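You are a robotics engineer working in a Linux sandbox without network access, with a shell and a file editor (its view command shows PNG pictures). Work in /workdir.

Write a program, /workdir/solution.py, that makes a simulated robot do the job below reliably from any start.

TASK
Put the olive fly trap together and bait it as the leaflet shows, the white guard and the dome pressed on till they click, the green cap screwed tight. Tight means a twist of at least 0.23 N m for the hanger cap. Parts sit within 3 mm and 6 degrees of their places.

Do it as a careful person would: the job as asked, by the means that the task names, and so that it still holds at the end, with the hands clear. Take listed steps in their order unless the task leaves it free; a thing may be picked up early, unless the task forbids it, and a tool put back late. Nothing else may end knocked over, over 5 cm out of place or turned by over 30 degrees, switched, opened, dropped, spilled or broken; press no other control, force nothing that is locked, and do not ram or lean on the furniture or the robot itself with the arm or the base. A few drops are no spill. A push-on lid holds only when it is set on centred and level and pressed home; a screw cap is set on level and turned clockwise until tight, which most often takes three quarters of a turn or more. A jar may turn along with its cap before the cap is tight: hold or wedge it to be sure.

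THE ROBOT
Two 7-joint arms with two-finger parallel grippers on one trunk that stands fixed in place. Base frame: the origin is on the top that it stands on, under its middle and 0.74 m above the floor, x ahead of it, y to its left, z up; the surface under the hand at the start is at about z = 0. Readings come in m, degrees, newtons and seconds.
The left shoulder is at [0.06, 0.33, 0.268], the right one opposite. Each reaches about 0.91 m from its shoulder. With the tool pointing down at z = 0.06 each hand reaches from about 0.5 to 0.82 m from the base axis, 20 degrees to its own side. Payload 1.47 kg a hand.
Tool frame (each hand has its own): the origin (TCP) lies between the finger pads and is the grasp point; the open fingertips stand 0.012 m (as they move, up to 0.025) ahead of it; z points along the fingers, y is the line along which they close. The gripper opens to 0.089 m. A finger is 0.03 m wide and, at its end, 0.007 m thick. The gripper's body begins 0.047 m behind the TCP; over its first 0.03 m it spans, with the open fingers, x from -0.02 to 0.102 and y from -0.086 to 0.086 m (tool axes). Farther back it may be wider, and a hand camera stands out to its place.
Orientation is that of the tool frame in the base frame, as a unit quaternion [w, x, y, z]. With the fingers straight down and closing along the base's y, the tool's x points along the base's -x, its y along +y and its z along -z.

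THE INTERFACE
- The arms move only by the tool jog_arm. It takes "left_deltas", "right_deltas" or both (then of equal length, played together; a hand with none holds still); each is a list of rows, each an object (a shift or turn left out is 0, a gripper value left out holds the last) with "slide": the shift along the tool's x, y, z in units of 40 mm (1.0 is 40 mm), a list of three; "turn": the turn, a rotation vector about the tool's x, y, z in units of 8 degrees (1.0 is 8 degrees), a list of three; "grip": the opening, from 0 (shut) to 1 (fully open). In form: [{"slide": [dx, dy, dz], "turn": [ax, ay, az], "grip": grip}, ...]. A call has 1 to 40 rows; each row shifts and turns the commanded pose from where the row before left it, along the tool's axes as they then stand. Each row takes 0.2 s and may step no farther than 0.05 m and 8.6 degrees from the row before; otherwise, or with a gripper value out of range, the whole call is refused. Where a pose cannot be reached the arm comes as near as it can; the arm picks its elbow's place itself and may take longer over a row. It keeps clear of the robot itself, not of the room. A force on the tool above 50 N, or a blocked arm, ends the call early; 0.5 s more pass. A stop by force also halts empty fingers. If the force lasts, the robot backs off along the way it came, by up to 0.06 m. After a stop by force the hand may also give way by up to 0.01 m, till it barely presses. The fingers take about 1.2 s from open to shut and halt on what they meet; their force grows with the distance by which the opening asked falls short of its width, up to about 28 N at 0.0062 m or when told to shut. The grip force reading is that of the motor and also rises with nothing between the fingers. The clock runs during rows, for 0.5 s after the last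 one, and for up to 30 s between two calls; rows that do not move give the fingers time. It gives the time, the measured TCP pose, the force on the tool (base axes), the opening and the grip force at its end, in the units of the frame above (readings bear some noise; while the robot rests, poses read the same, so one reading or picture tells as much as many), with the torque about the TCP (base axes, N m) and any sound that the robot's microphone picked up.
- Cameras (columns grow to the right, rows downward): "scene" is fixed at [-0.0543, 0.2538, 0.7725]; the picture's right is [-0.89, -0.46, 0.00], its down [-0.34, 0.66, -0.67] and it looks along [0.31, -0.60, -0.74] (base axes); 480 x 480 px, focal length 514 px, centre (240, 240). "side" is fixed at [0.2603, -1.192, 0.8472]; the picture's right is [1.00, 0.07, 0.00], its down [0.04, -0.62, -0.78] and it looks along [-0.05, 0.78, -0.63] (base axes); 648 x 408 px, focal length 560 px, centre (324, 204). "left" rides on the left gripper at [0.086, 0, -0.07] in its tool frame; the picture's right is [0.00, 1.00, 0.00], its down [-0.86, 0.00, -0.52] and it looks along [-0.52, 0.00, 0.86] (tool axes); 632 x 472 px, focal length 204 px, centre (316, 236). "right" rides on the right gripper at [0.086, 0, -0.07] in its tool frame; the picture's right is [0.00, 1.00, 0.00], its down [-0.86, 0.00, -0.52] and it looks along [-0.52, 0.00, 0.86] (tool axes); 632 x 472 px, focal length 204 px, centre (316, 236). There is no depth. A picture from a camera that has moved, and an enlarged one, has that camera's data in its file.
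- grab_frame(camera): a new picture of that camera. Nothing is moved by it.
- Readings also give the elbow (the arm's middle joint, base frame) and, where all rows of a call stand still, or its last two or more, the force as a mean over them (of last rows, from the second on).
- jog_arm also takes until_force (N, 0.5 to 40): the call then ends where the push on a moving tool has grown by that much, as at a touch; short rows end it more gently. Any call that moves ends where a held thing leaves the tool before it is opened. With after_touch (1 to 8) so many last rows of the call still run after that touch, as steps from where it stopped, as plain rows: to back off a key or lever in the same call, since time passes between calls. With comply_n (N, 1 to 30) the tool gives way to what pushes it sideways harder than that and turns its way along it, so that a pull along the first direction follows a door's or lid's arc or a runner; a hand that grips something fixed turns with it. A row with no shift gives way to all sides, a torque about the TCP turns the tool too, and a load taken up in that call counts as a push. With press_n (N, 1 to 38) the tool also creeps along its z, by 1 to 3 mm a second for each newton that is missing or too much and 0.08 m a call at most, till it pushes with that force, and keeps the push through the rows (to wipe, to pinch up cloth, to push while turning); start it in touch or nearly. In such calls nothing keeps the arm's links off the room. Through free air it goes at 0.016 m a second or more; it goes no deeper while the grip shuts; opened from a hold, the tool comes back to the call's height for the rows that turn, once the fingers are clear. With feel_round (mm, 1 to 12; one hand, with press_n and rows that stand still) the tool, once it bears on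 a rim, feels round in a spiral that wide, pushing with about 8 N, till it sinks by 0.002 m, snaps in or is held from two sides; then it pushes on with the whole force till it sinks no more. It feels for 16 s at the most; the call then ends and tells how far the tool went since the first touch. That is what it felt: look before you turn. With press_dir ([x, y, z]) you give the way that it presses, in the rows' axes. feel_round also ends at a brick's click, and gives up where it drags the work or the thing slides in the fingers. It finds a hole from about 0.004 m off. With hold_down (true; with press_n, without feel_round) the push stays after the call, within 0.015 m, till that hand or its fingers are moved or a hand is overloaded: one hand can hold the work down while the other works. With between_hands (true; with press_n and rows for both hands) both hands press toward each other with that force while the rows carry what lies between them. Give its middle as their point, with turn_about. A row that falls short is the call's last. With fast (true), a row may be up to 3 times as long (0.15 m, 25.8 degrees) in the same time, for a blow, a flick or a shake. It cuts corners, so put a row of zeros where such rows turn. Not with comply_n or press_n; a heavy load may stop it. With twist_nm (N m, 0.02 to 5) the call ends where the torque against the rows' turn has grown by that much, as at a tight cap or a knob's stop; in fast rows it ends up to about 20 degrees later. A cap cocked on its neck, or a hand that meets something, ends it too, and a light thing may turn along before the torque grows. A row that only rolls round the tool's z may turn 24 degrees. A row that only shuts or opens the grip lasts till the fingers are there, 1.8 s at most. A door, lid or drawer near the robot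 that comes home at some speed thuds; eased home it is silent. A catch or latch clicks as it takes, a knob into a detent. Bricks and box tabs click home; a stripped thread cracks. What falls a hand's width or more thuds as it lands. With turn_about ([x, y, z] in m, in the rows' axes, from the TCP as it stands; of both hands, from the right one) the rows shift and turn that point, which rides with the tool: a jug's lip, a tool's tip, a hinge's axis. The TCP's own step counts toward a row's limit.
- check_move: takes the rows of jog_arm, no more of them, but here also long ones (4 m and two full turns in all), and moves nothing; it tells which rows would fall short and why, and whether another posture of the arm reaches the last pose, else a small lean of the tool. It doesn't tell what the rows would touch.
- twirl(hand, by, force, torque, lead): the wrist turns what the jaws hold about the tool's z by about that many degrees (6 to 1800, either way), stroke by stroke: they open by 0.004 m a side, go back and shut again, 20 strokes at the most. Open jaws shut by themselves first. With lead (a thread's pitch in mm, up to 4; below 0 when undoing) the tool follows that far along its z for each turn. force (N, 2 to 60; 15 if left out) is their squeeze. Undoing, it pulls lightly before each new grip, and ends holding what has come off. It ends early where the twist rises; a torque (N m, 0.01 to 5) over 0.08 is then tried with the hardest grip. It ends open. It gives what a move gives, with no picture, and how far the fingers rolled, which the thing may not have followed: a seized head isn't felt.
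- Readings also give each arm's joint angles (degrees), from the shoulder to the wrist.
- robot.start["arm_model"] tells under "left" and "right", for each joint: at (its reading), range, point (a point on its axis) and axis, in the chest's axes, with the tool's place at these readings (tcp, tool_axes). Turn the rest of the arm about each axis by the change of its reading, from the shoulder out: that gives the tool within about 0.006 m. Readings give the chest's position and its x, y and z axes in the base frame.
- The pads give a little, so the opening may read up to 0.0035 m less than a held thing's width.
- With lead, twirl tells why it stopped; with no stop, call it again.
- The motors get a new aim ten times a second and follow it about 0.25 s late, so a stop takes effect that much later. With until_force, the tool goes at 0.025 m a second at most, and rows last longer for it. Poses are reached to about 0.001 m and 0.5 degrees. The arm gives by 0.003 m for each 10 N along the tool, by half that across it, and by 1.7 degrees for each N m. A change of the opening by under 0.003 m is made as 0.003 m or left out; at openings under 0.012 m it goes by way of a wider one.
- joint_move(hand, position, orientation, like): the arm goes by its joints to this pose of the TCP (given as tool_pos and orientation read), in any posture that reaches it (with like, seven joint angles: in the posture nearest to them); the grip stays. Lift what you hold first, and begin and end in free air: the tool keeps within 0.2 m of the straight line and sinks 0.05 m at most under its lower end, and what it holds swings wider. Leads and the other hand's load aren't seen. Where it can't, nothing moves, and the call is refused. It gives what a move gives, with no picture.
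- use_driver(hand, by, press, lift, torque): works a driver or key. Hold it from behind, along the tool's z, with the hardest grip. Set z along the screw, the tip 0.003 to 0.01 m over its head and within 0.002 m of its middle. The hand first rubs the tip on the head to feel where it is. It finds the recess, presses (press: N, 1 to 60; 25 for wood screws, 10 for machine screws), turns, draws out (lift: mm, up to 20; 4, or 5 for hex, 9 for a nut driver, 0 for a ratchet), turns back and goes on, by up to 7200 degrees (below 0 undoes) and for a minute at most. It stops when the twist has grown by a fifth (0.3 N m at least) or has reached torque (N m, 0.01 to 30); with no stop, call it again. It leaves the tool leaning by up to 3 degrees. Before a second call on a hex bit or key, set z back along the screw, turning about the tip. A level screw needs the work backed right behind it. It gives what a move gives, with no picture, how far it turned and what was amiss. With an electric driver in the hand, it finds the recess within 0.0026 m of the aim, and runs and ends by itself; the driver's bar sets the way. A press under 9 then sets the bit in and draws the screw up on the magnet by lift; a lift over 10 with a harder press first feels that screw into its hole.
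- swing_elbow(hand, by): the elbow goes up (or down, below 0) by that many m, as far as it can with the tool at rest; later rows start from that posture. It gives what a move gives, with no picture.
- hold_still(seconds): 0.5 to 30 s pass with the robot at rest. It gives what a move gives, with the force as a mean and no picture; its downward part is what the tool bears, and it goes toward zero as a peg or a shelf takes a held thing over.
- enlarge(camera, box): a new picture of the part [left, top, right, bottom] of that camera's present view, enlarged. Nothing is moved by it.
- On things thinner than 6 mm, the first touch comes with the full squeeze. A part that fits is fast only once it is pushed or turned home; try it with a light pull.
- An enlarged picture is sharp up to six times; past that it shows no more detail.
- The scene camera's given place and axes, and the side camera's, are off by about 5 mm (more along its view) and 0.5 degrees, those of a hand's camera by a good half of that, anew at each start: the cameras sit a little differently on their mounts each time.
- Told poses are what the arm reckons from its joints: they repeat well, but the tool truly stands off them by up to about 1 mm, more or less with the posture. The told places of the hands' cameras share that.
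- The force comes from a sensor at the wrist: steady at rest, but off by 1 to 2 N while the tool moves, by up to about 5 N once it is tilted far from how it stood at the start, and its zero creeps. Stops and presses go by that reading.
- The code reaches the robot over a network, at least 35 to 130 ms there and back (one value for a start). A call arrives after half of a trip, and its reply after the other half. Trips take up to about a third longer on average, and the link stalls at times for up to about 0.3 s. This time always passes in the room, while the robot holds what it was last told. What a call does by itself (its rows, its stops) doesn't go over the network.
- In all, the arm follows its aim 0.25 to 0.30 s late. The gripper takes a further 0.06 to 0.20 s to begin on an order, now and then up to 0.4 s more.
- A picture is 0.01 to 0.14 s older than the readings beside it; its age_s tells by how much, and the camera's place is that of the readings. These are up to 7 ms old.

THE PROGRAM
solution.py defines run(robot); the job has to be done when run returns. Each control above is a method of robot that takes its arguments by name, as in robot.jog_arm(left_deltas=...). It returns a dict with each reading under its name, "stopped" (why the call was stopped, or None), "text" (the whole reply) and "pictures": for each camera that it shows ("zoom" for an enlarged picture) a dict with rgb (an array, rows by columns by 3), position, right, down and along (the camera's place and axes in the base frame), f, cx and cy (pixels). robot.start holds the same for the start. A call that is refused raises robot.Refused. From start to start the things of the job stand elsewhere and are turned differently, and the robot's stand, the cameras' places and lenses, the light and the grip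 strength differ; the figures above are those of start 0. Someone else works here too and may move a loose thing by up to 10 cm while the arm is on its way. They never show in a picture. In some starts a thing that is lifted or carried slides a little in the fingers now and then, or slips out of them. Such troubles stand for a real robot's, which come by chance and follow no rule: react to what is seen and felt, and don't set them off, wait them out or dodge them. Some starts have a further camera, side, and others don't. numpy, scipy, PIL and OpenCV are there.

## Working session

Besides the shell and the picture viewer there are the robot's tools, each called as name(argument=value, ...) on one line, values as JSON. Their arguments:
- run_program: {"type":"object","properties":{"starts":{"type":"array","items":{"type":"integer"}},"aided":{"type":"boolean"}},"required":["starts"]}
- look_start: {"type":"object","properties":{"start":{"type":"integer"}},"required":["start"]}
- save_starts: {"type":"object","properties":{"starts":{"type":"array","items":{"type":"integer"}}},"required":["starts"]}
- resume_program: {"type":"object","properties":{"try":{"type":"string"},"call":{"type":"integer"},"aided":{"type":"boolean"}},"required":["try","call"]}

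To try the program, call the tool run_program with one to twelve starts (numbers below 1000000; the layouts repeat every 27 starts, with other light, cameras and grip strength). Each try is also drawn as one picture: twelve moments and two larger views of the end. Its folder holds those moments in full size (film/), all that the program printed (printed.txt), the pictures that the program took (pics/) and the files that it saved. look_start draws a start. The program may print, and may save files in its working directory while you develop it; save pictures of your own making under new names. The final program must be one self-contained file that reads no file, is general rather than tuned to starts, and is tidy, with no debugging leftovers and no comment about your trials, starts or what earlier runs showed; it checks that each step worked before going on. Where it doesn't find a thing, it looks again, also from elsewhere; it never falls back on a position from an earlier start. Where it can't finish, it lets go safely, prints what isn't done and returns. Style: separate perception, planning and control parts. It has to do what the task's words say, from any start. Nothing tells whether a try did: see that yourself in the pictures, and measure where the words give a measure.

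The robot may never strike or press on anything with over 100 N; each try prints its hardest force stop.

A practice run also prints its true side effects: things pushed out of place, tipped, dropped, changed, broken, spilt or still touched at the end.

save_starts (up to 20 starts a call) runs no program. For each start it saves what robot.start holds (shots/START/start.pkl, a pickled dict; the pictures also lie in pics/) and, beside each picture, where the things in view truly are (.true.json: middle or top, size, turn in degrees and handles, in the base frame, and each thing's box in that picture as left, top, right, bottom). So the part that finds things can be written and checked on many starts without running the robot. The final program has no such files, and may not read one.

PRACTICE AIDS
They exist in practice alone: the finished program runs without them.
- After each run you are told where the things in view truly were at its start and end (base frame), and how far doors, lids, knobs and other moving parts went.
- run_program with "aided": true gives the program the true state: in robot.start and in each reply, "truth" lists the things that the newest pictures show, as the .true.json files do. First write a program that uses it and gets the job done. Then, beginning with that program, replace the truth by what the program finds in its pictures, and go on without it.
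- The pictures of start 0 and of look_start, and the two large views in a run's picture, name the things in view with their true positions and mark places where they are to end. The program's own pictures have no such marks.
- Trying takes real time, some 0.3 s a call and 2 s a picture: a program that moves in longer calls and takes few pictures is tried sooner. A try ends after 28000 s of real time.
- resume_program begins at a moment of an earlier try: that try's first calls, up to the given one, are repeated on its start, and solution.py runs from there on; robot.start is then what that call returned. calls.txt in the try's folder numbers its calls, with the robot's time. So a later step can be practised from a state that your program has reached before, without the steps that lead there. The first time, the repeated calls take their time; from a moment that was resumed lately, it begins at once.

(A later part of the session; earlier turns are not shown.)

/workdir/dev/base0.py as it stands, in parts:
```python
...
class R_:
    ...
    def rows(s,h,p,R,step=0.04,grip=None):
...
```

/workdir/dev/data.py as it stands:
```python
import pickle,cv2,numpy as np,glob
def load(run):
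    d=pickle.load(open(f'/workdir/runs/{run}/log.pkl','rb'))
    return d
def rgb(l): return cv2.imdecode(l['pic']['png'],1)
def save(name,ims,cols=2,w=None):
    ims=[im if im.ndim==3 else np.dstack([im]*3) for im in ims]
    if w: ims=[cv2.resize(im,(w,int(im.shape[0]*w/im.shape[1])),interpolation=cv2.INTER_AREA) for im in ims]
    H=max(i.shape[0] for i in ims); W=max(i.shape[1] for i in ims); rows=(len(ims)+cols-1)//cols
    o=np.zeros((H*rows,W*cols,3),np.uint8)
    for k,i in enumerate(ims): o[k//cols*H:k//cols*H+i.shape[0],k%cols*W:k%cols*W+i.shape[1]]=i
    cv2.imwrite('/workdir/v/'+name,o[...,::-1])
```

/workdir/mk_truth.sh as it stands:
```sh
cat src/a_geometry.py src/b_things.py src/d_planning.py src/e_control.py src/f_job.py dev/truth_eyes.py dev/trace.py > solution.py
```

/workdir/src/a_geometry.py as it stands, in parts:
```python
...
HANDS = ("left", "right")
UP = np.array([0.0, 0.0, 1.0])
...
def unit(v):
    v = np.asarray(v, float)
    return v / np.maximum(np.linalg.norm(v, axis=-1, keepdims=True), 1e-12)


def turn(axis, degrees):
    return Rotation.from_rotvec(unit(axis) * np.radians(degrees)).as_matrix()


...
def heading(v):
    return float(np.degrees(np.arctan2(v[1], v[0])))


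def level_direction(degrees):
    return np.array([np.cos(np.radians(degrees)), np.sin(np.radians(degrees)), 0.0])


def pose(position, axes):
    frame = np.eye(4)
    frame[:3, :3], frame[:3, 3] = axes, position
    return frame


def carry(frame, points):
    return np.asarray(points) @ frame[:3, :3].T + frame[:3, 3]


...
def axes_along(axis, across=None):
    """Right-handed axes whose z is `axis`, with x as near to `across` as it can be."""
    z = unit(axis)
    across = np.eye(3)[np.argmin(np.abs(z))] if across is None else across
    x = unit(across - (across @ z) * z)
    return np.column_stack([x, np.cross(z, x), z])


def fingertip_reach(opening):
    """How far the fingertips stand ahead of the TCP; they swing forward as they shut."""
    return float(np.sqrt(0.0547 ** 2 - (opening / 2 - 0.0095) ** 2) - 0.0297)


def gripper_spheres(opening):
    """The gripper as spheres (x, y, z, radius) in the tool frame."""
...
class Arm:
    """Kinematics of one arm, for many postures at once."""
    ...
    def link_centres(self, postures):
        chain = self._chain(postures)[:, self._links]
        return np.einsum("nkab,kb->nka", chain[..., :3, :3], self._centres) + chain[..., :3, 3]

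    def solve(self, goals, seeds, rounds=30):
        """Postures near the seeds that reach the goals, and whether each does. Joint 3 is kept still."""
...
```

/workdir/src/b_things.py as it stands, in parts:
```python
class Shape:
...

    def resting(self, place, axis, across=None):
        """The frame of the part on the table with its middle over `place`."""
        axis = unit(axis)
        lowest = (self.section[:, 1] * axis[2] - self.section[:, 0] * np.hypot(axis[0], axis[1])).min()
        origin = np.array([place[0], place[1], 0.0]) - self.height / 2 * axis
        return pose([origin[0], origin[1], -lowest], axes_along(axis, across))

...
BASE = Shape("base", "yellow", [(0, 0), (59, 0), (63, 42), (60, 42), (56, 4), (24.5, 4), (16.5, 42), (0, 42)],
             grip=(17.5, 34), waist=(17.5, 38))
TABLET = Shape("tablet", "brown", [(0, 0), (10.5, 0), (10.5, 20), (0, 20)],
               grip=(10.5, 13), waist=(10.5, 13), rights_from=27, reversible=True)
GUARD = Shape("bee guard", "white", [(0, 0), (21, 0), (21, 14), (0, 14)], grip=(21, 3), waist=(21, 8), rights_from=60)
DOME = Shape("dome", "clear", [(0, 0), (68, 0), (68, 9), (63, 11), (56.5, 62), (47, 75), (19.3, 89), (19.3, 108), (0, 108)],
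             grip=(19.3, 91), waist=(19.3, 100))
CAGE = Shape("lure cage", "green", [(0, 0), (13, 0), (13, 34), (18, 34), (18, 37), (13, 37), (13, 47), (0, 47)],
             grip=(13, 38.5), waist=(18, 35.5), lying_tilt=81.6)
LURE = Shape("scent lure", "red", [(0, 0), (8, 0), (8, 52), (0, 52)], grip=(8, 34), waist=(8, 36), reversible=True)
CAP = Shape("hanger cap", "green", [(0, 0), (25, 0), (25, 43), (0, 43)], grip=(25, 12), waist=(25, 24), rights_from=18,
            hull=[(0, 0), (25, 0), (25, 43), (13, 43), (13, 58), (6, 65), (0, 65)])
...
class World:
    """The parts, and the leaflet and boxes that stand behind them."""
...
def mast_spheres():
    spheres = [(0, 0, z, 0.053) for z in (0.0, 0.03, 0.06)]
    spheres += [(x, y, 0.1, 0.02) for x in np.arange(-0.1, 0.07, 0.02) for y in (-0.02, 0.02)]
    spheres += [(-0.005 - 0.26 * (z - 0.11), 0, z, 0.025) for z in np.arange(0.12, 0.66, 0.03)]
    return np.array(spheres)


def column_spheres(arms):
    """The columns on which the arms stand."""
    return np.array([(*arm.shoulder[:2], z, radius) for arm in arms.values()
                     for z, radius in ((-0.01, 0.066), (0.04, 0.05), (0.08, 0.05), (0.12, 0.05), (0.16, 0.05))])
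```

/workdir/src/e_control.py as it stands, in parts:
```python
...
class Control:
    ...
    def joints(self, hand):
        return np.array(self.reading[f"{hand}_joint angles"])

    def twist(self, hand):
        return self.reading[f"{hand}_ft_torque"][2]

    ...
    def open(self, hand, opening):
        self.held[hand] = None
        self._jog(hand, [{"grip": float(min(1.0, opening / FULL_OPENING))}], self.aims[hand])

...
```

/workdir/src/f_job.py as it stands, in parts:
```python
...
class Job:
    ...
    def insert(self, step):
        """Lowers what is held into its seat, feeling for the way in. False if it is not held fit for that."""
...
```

```bash
cd /workdir; python - <<'E'
import re
s=open('src/b_things.py').read()
s=s.replace('''    def resting(self, place, axis, across=None):''','''    def first_hit(self, eye, points, outline):
        """How far along the way from the eye to each point the part is met (1: at the point); infinite where it is not."""
        rays = points - eye
        slopes = rays[:, :2] / np.where(np.abs(rays[:, 2:]) < 1e-6, 1e-6, rays[:, 2:])
        (radii, heights), (flares, rises) = outline[:-1].T, np.diff(outline, axis=0).T
        offsets = eye[:2] + (heights - eye[2])[:, None] * slopes[:, None]
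        drifts = rises[:, None] * slopes[:, None]
        a, b, c = (drifts ** 2).sum(-1) - flares ** 2, (offsets * drifts).sum(-1) - radii * flares, (offsets ** 2).sum(-1) - radii ** 2
        with np.errstate(invalid="ignore", divide="ignore"):
            shares = (np.multiply.outer([-1, 1], np.sqrt(b * b - a * c)) - b) / a
            ways = (heights + shares * rises - eye[2]) / np.where(np.abs(rays[:, 2:]) < 1e-6, 1e-6, rays[:, 2:])
        return np.where((shares >= 0) & (shares <= 1) & (ways > 0), ways, np.inf).min(axis=(0, 2))

    def silhouette(self, eye):
        """Points on the part's silhouette as it is seen from `eye`, and the direction outward at each."""
        spacing = max(0.002, self.radius / 14)
        points, tangents = [], []
        for (r, z), (next_r, next_z) in zip(self.section[1:], self.section[2:]):
            around = np.linspace(0, 2 * np.pi, int(2 * np.pi * r / spacing), endpoint=False)
            points.append(np.column_stack([r * np.cos(around), r * np.sin(around), np.full(len(around), z)]))
            tangents.append(np.cross(UP, points[-1]))
            grazing = (r + (next_r - r) / (next_z - z) * (eye[2] - z)) / max(np.hypot(*eye[:2]), 1e-6) if next_z != z else 2
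            for bearing in heading(eye) + np.degrees(np.arccos(grazing)) * np.array([-1, 1]) if abs(grazing) < 1 else ():
                first, last = r * level_direction(bearing) + z * UP, next_r * level_direction(bearing) + next_z * UP
                points.append(np.linspace(first, last, int(np.linalg.norm(last - first) / spacing) + 2)[1:-1])
                tangents.append(np.tile(last - first, (len(points[-1]), 1)))
        points = np.vstack(points)
        normals = unit(np.cross(np.vstack(tangents), points - eye))
        ahead, behind = (np.isinf(self.first_hit(eye, points + side * normals, self.section)) for side in (0.0002, -0.0002))
        return points[ahead != behind], np.where(ahead[:, None], normals, -normals)[ahead != behind]

    def resting(self, place, axis, across=None):''')
open('src/b_things.py','w').write(s)
E
cat > dev/lib.py <<'E'
import sys,os,glob,pickle,time
sys.path.insert(0,'/workdir/dev')
from data import *
src=''.join(open(f'/workdir/src/{n}.py').read() for n in ('a_geometry','b_things','c_perception','d_planning','e_control','f_job') if os.path.exists(f'/workdir/src/{n}.py'))
open('/tmp/all_src.py','w').write(src)
exec(compile(src,'/tmp/all_src.py','exec'))
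RUNS=sorted((os.path.basename(os.path.dirname(p)) for p in glob.glob('/workdir/runs/02[13]*/log.pkl')),key=lambda r:int(r.split('start')[1]))
SHAPES={'fly trap base':BASE,'bait tablet':TABLET,'bee guard':GUARD,'trap dome':DOME,'lure cage':CAGE,'scent lure':LURE,'hanger cap':CAP}
def true_frame(t):
    shape=SHAPES[t['name']]; c=np.array(t['centre'],float)
    if t['tilt']<8: return pose([c[0],c[1],t['foot_top_z'][0]],turn(UP,t['yaw']))
    a=level_direction(t['yaw'])
    return shape.resting(c-a*(0.011 if shape is CAP else 0),a)
def picture(l): return dict(l['pic'],rgb=rgb(l))
def arms_of(start):
    chest=pose(start["chest position"],np.array(start["chest axes"]).T)
    return {hand:Arm(start["arm_model"][hand],chest) for hand in HANDS}
E
cat > p1.py <<'E'
exec(open('dev/lib.py').read())
import matplotlib
E
python p1.py
```

```text
Traceback (most recent call last):
  File "/workdir/p1.py", line 2, in <module>
    import matplotlib
ModuleNotFoundError: No module named 'matplotlib'
```

```bash
cd /workdir; cat > p1.py <<'E'
exec(open('dev/lib.py').read())
rng=np.random.default_rng(0)
acc={}
for run in RUNS:
    d=load(run); 
    grey={}
    for l in d['log']:
        p=l['pic']; im=rgb(l).astype(np.float32); R=np.column_stack([p['right'],p['down'],p['along']]); eye=p['position']
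        def proj(X):
            q=(X-eye)@R; return np.column_stack([p['cx']-.5+p['f']*q[:,0]/q[:,2],p['cy']-.5+p['f']*q[:,1]/q[:,2]]),q[:,2]
        if l['tag']=='survey':
            X=np.column_stack([rng.uniform(.15,.42,3000),rng.uniform(-.4,.4,3000),np.zeros(3000)]); uv,z=proj(X)
            ok=(z>0)&(uv[:,0]>0)&(uv[:,0]<631)&(uv[:,1]>0)&(uv[:,1]<260)
            if ok.sum()>200:
                c=im[uv[ok,1].astype(int),uv[ok,0].astype(int)]; grey.setdefault(l['hand'],[]).append(np.median(c,0))
            continue
        g=np.median(grey[l['hand']],0)
        if l['tag'] not in('watch','trap','sits','grip'): continue
        ts=[t for t in l['truth'] if t['name'] in SHAPES and t['tilt']<3]
        uv=np.column_stack([rng.uniform(0,631,4000),rng.uniform(0,471,4000)])
        P=eye+np.column_stack([(uv[:,0]+.5-p['cx'])/p['f'],(uv[:,1]+.5-p['cy'])/p['f'],np.ones(4000)])@R.T
        hits=[]
        for t in ts:
            F=true_frame(t); sh=SHAPES[t['name']]; inv=np.linalg.inv(F)
            hits.append([sh.first_hit(carry(inv,eye+dd),carry(inv,P+dd),sh.section) for dd in np.array([R[:,0],-R[:,0],R[:,1],-R[:,1]])*0.004])
        if not ts: continue
        hits=np.array(hits)
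        who=np.where(np.isfinite(hits.min(0)),hits.argmin(0),-1)
        c=im[uv[:,1].astype(int),uv[:,0].astype(int)]/g
        for k,t in enumerate(ts):
            m=(who==k).all(0)&((np.abs(uv[:,0]-316)<40)|(uv[:,1]<150))
            acc.setdefault(t['name'],[]).append(c[m][:150])
        acc.setdefault('other',[]).append(c[(who==-1).all(0)&(uv[:,1]<250)][:150])
    print(run,{h:np.round(v).astype(int).tolist() for h,v in grey.items()})
pickle.dump(acc,open('/tmp/acc.pkl','wb'))
ims=[]
for k,v in acc.items():
    c=np.vstack(v); r,g,b=c.T; s=c.sum(1)+0.1
    im=np.full((400,400,3),255,np.uint8)
    u=(r-g)/s; w=(g-b)/s
    for a in np.arange(-.8,.81,.2):
        cv2.line(im,(int(200+a*240),0),(int(200+a*240),399),(200,200,200)); cv2.line(im,(0,int(200+a*240)),(399,int(200+a*240)),(200,200,200))
    im[np.clip(200-w*240,0,399).astype(int),np.clip(200+u*240,0,399).astype(int)]=np.clip(c*110,0,200)
    cv2.putText(im,k,(5,20),0,.7,(0,0,0),2); ims.append(im)
    print(k,len(c),np.percentile(c.min(1),[5,25,50,75,95]).round(2),np.percentile(c.max(1),[5,25,50,75,95]).round(2))
save('a.png',ims,4)
E
python p1.py
```

```text
023_start0 {'left': [[125, 124, 131], [130, 127, 132], [119, 115, 120]], 'right': [[194, 204, 216], [144, 145, 158], [124, 125, 137]]}
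021_start1 {'left': [[103, 112, 124], [100, 110, 125], [102, 112, 125]], 'right': [[139, 152, 174], [123, 135, 154], [113, 125, 143]]}
021_start2 {'left': [[134, 134, 133], [136, 134, 131], [134, 132, 128]], 'right': [[142, 145, 143], [124, 123, 120], [136, 134, 131]]}
023_start3 {'left': [[102, 102, 103], [108, 107, 107], [105, 104, 103]], 'right': [[124, 121, 121], [98, 94, 91], [108, 103, 100]]}
023_start4 {'left': [[138, 136, 136], [142, 138, 136], [152, 147, 143]], 'right': [[139, 149, 152], [121, 128, 127], [115, 121, 120]]}
023_start5 {'left': [[134, 131, 139], [131, 127, 135], [129, 124, 132]], 'right': [[148, 146, 149], [139, 133, 135], [149, 143, 145]]}
021_start6 {'left': [[120, 116, 116], [124, 120, 121], [124, 119, 120]], 'right': [[134, 134, 137], [111, 111, 112], [109, 109, 110]]}
023_start7 {'left': [[117, 119, 119], [116, 116, 115], [116, 117, 115]], 'right': [[108, 110, 113], [94, 96, 97], [103, 105, 106]]}
023_start8 {'left': [[153, 156, 165], [158, 160, 166], [149, 150, 157]], 'right': [[126, 128, 134], [121, 123, 129], [125, 126, 133]]}
023_start9 {'left': [[111, 110, 118], [113, 111, 117], [114, 112, 119]], 'right': [[105, 104, 106], [100, 100, 102], [111, 111, 112]]}
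023_start10 {'left': [[112, 124, 134], [104, 116, 124], [116, 128, 136]], 'right': [[118, 131, 145], [105, 115, 124], [110, 122, 133]]}
023_start11 {'left': [[141, 141, 145], [142, 140, 142], [128, 127, 128]], 'right': [[142, 143, 146], [121, 121, 122], [105, 105, 106]]}
023_start12 {'left': [[96, 103, 110], [99, 106, 114], [91, 98, 105]], 'right': [[104, 114, 125], [79, 86, 92], [95, 104, 113]]}
023_start13 {'left': [[129, 132, 144], [119, 121, 130], [127, 129, 138]], 'right': [[120, 126, 134], [115, 117, 125], [121, 122, 131]]}
023_start29 {'left': [[125, 127, 139], [125, 125, 135], [116, 116, 125]], 'right': [[114, 122, 137], [108, 111, 123], [119, 123, 136]]}
fly trap base 41873 [0.   0.   0.04 0.12 0.38] [0.32 0.71 1.01 1.4  1.95]
bait tablet 21110 [0.03 0.11 0.24 0.39 0.57] [0.23 0.46 0.69 0.98 1.36]
lure cage 11202 [0.01 0.04 0.14 0.28 0.57] [0.09 0.29 0.58 0.91 1.31]
scent lure 5663 [0.02 0.05 0.13 0.24 0.34] [0.31 0.67 0.99 1.3  1.57]
bee guard 11770 [0.02 0.53 1.27 1.6  1.94] [0.04 0.67 1.37 1.71 2.06]
trap dome 24607 [1.14 1.38 1.54 1.71 1.95] [1.21 1.47 1.65 1.81 2.06]
other 119250 [0.27 0.72 0.9  1.04 1.24] [0.54 0.83 0.98 1.13 1.45]
hanger cap 11376 [0.13 0.25 0.37 0.5  0.76] [0.5  0.8  1.09 1.34 1.61]
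```

View /workdir/v/a.png

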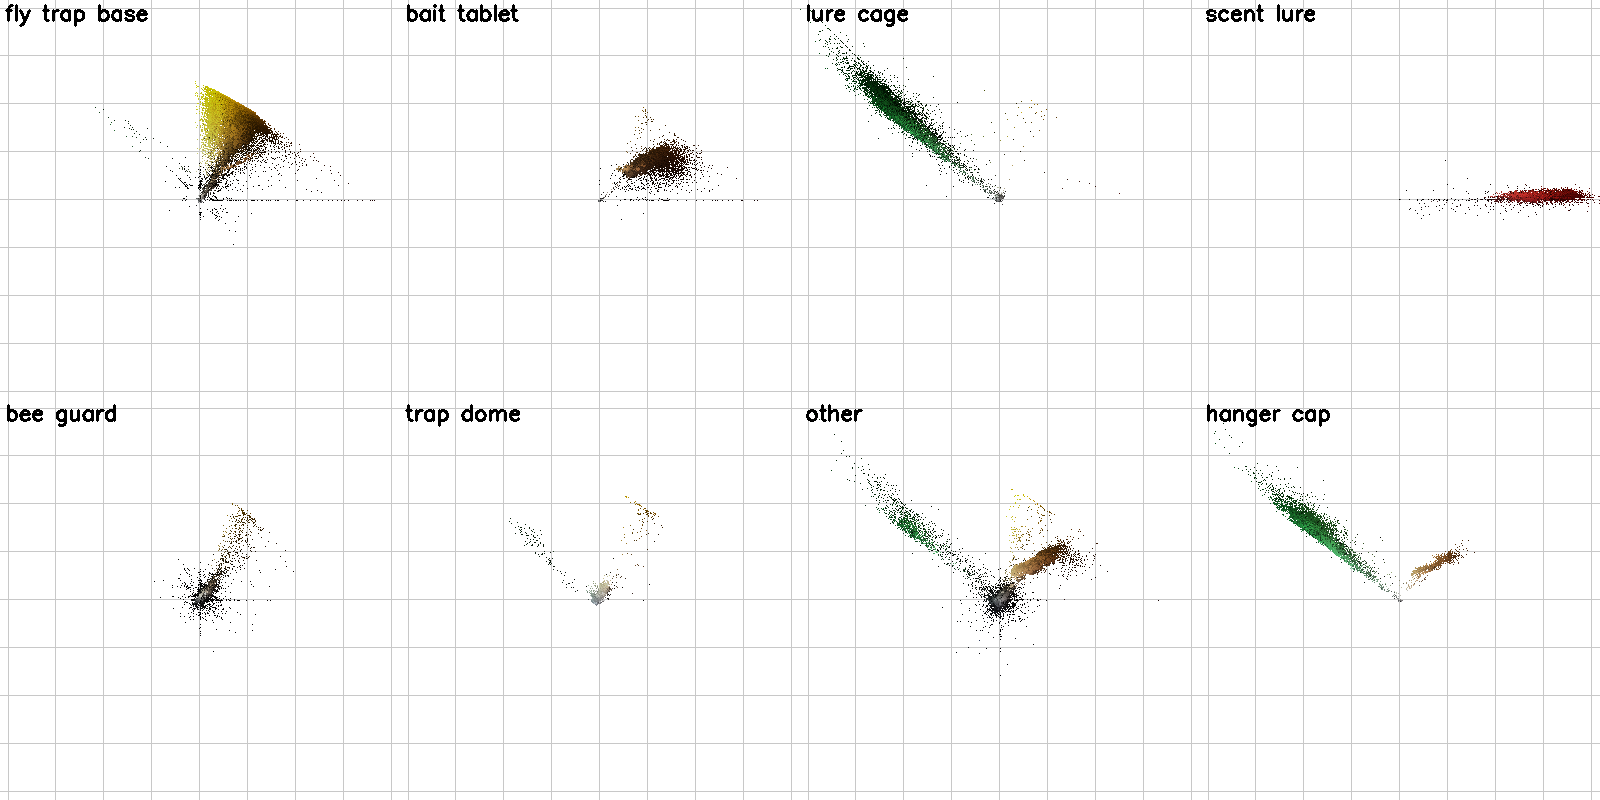

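```bash
cd /workdir; cat > src/c_perception.py <<'E'


# ======================================================================================
# Perception
# ======================================================================================

Outline = namedtuple("Outline", "colour points normals")


def ramp(values, low, high):
    return np.clip((values - low) / (high - low), 0, 1)


def colour_maps(rgb):
    """How much each pixel is like each colour, given a picture in which the bare table reads 1."""
    red, green, blue = cv2.GaussianBlur(rgb, (0, 0), 0.6).transpose(2, 0, 1)
    total, least = red + green + blue + 0.1, np.minimum(np.minimum(red, green), blue)
    reddish, yellowish = (red - green) / total, (green - blue) / total
    maps = {"green": ramp(-reddish, 0.04, 0.14), "red": ramp(reddish - 2 * np.abs(yellowish), 0.08, 0.28),
            "white": np.log(np.maximum(least, 0.65)) / 0.25}
    maps["yellow"] = ramp(yellowish - 0.4 * np.abs(reddish), 0.09, 0.17) * (1 - maps["green"])
    maps["brown"] = ramp(np.minimum(reddish, 2 * yellowish), 0.035, 0.1) * (1 - maps["yellow"]) * (1 - maps["red"])
    maps["grey"] = ramp(np.hypot(reddish, yellowish), 0.06, 0.03) * ramp(least, 0.25, 0.4) * ramp(least, 1.45, 1.25)
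    maps["shade"] = np.log(total)
    return {colour: np.ascontiguousarray(image, np.float32) for colour, image in maps.items()}


def twisted(frame, twist, centre):
    """A frame after a shift and a small turn (radians) about a centre."""
    axes = Rotation.from_rotvec(twist[3:]).as_matrix()
    return pose(centre + twist[:3] - axes @ centre, axes) @ frame


def slopes(points, normals, centre):
    """How fast points move along their normals with each of the six parts of a twist."""
    return np.column_stack([normals, np.cross(points - centre, normals)])


def robust_step(rows, offsets, weights, so_far, scatter):
    """The step that explains the offsets best, outliers aside. Each unknown is expected within about 1 of zero."""
    step, weights = np.zeros(len(so_far)), weights * 12 / max(weights.sum(), 20) / scatter ** 2
    for width in (6, 4, 3, 2, 2):
        trust = weights / (1 + ((offsets - rows @ step) / (width * scatter)) ** 2) ** 2
        step = np.linalg.solve((rows.T * trust) @ rows + np.eye(len(step)), rows.T @ (trust * offsets) - so_far)
    return step


class View:
    """A picture of a hand's camera. Parts are given to it as (shape, frame)."""

    def __init__(self, picture, grey, robot):
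        self.maps = colour_maps((picture["rgb"] / grey).astype(np.float32))
        self.size = np.array(picture["rgb"].shape[1::-1])
        self.focus, self.centre = picture["f"], np.array([picture["cx"], picture["cy"]]) - 0.5
        self.told = pose(picture["position"], axes_along(picture["along"], np.array(picture["right"])))
        self.mount = np.zeros(6)
        self.robot = robot[np.linalg.norm(robot[:, :3] - self.eye, axis=1) > robot[:, 3] + 0.015]

    @property
    def camera(self):
        return self.told @ twisted(np.eye(4), self.mount, np.zeros(3))

    @property
    def eye(self):
        return self.camera[:3, 3]

    def pixels(self, points):
        local = carry(np.linalg.inv(self.camera), points)
        return self.centre + self.focus * local[..., :2] / np.maximum(local[..., 2:], 1e-3)

    def grain(self, point):
        """The size of a pixel at a point."""
        return np.linalg.norm(point - self.eye) / self.focus

    def sample(self, colour, points):
        """A colour's map at points, given in rows; not a number outside the picture."""
        pixels = np.clip(self.pixels(points), -9, self.size + 9).astype(np.float32)
        return cv2.remap(self.maps[colour], pixels, None, cv2.INTER_LINEAR, borderValue=np.nan)

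    def sees(self, points, parts=()):
        """Which points are in the picture, and hidden neither by the robot nor by these parts."""
        pixels, rays = self.pixels(points), points - self.eye
        seen = ((pixels > 2) & (pixels < self.size - 3)).all(axis=1)
        centres = self.robot[:, :3] - self.eye
        along = unit(rays) @ centres.T
        chords = along ** 2 + self.robot[:, 3] ** 2 - (centres ** 2).sum(axis=1)
        seen &= ~((chords > 0) & (along > 0) & (along - np.sqrt(np.abs(chords)) < np.linalg.norm(rays, axis=1)[:, None])).any(axis=1)
        for shape, frame in parts:
            local = np.linalg.inv(frame)
            seen &= shape.first_hit(carry(local, self.eye), carry(local, points), shape.section) > 0.995
        return seen

    def silhouette(self, shape, frame):
        points, normals = shape.silhouette(carry(np.linalg.inv(frame), self.eye))
        return Outline(shape.colour, carry(frame, points), normals @ frame[:3, :3].T)

    def outlines(self, parts, others):
        """What can be seen of the silhouettes of some parts, and which share of the best seen one that is."""
        outlines, share = [], 0.0
        for i, (shape, frame) in enumerate(parts):
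            colour, points, normals = self.silhouette(shape, frame)
            seen = self.sees(points, [*parts[:i], *parts[i + 1:], *others])
            if seen.sum() > 5:
                outlines.append(Outline(colour, points[seen], normals[seen]))
                share = max(share, seen.mean())
        return outlines, share

    def match(self, outlines, depth, shifts=np.zeros((1, 3))):
        """How well outlines part their colour from its surroundings (1 at best), after each of these shifts."""
        steps = [np.zeros((len(shifts), 0))]
        for colour, points, normals in outlines:
            inside, outside = (self.sample(colour, points + side * normals + shifts[:, None]) for side in (-depth, depth))
            steps.append(np.clip(inside - outside, -1, 1) * ramp(inside, -0.6, 0.2))
        steps = np.hstack(steps)
        return np.nansum(steps, axis=1) / np.maximum(np.isfinite(steps).sum(axis=1), max(0.6 * steps.shape[1], 1))

    def edges(self, outlines, reach):
        """For points of the outlines: they, their normals, how far out from there their colour ends, and how clearly."""
        marks, found = np.linspace(-1.5 * reach, 1.5 * reach, 37), [np.zeros((0, 8))]
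        for colour, points, normals in outlines:
            profiles = self.sample(colour, points[:, None] + marks[:, None] * normals[:, None])
            drops = np.nan_to_num(-ndimage.gaussian_filter1d(profiles, 1.8, order=1, mode="nearest")) * 4.5
            peaks = 6 + np.argmax((np.minimum(drops, 0.8 + 0.2 * drops) * (1 - 0.5 * (marks / reach) ** 2))[:, 6:-6], axis=1)
            near = peaks[:, None] + np.arange(-3, 4)
            around = np.take_along_axis(drops, near, axis=1)
            strengths = around.max(axis=1)
            around = np.maximum(around - 0.5 * strengths[:, None], 1e-6)
            offsets = (around * marks[near]).sum(axis=1) / around.sum(axis=1)
            found.append(np.column_stack([points, normals, offsets, ramp(strengths, 0.1, 0.6)]))
        found = np.vstack(found)
        return found[:, :3], found[:, 3:6], found[:, 6], found[:, 7]


def robot_spheres(arms, tools, joints, openings):
    spheres = [mast_spheres(), column_spheres(arms)]
    for hand in HANDS:
        tip, half = fingertip_reach(openings[hand]), openings[hand] / 2
        fingers = [(x, side * (half + 0.004), tip - z, 0.0045) for side in (-1, 1)
                   for x in np.linspace(-0.012, 0.012, 6) for z in np.arange(0.003, 0.045, 0.005)]
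        gripper = np.vstack([gripper_spheres(openings[hand]), fingers])
        spheres += [np.column_stack([carry(tools[hand], gripper[:, :3]), gripper[:, 3]]),
                    np.column_stack([arms[hand].link_centres(joints[hand])[0], arms[hand].radii])]
    return np.vstack(spheres)


def fit(view, figure, others, frame, freedom, reach):
    centre, so_far = frame[:3, 3], np.zeros(len(freedom))
    grain = view.grain(centre)
    for share in (1, 0.6, 0.35, 0.35):
        now = twisted(frame, so_far @ freedom, centre)
        span = max(share * reach, 3 * grain, 0.0012)
        points, normals, offsets, weights = view.edges(view.outlines([(s, now @ seat) for s, seat in figure], others)[0], span)
        so_far += robust_step(slopes(points, normals, centre) @ freedom.T, offsets, weights, so_far, span / 5)
    return twisted(frame, so_far @ freedom, centre)
E
sed -i 's/Shape("dome", "clear"/Shape("dome", "white"/' src/b_things.py
cat >> dev/lib.py <<'E'
def greys(d):
    rng=np.random.default_rng(0); grey={}
    for l in d['log']:
        if l['tag']!='survey': continue
        p=l['pic']; im=rgb(l); R=np.column_stack([p['right'],p['down'],p['along']])
        X=np.column_stack([rng.uniform(.15,.42,3000),rng.uniform(-.4,.4,3000),np.zeros(3000)]); q=(X-p['position'])@R
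        uv=np.column_stack([p['cx']+p['f']*q[:,0]/q[:,2],p['cy']+p['f']*q[:,1]/q[:,2]])
        ok=(q[:,2]>0)&(uv[:,0]>0)&(uv[:,0]<631)&(uv[:,1]>0)&(uv[:,1]<260)
        grey.setdefault(l['hand'],[]).append(im[uv[ok,1].astype(int),uv[ok,0].astype(int)])
    return {h:np.median(np.vstack(v),0) for h,v in grey.items()}
def draw(view,im,outlines,col=(255,0,255),r=1):
    for o in outlines:
        for p in view.pixels(o.points): cv2.circle(im,tuple((p*16).round().astype(int).tolist()),r*12,col,-1,cv2.LINE_AA,4)
    return im
def label(im,text,y=24):
    cv2.putText(im,text,(5,y),0,.7,(0,0,0),4); cv2.putText(im,text,(5,y),0,.7,(255,255,0),2); return im
E
cat > p2.py <<'E'
exec(open('dev/lib.py').read())
d=load(sys.argv[1]); arms=arms_of(d['start']); g=greys(d); ims=[]
shapes=[t.shape for t in World().things]
XY=np.eye(6)[:2]*0.005
for i,l in enumerate(d['log']):
    if l['tag'] not in('watch',) and not (l['tag']=='trap' and i<9): continue
    k=l.get('thing',0); F=l['frames'][k]
    if F is None: continue
    t0=time.time()
    v=View(picture(l),g[l['hand']],robot_spheres(arms,l['tools'],l['joints'],l['openings']))
    G=fit(v,[(shapes[k],np.eye(4))],[],F,XY,0.006)
    o,share=v.outlines([(shapes[k],G)],[])
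    m=v.match(o,0.0012)[0]
    print(i,l['tag'],shapes[k].name,(l['tools'][l['hand']][:3,:3].T@(G-F)[:3,3]*1000).round(1),round(share,2),round(m,2),round(time.time()-t0,3))
    ims.append(label(draw(v,rgb(l).copy(),o),f'{i} {m:.2f}'))
save('a.png',ims[:24],5,400)
E
python p2.py 023_start5
```

```text
6 trap base [4.3 0.9 0. ] 1.0 0.97 0.043
7 trap base [ 4.5  0.8 -0. ] 1.0 0.93 0.034
8 trap base [ 3.4  0.6 -0. ] 1.0 0.94 0.031
10 watch tablet [ 0.1  0.7 -0. ] 1.0 0.99 0.023
11 watch tablet [-1.   0.3  0. ] 1.0 0.96 0.024
20 watch tablet [-4.3  1.1 -0. ] 1.0 0.75 0.025
21 watch tablet [-4.  1. -0.] 1.0 0.68 0.024
27 watch bee guard [-3.7  0.9  0. ] 1.0 1.0 0.029
28 watch bee guard [-3.7  0.8  0. ] 1.0 0.89 0.026
34 watch dome [-7.7  0.3  0. ] 1.0 0.55 0.035
35 watch dome [-7.8  0.2  0. ] 0.82 0.71 0.035
41 watch lure cage [-0.3 -2.   0.1] 1.0 0.0 0.031
44 watch lure cage [-3.6  0.5  0. ] 1.0 0.93 0.033
45 watch lure cage [-3.6  0.9  0. ] 1.0 0.74 0.031
51 watch scent lure [ 0.5  1.  -0. ] 1.0 1.0 0.026
52 watch scent lure [-0.2  1.3 -0. ] 1.0 1.0 0.025
58 watch hanger cap [ 1.9  0.9 -0.7] 1.0 0.78 0.027
59 watch hanger cap [ 0.3  1.1 -0.1] 1.0 0.57 0.029
63 watch hanger cap [-1.7  0.8  1.2] 1.0 0.9 0.027
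64 watch hanger cap [-3.6  0.8  2.4] 1.0 0.69 0.031
68 watch hanger cap [-3.9  1.   0. ] 1.0 0.67 0.026
69 watch hanger cap [-3.4  0.9  0. ] 1.0 0.59 0.026
```

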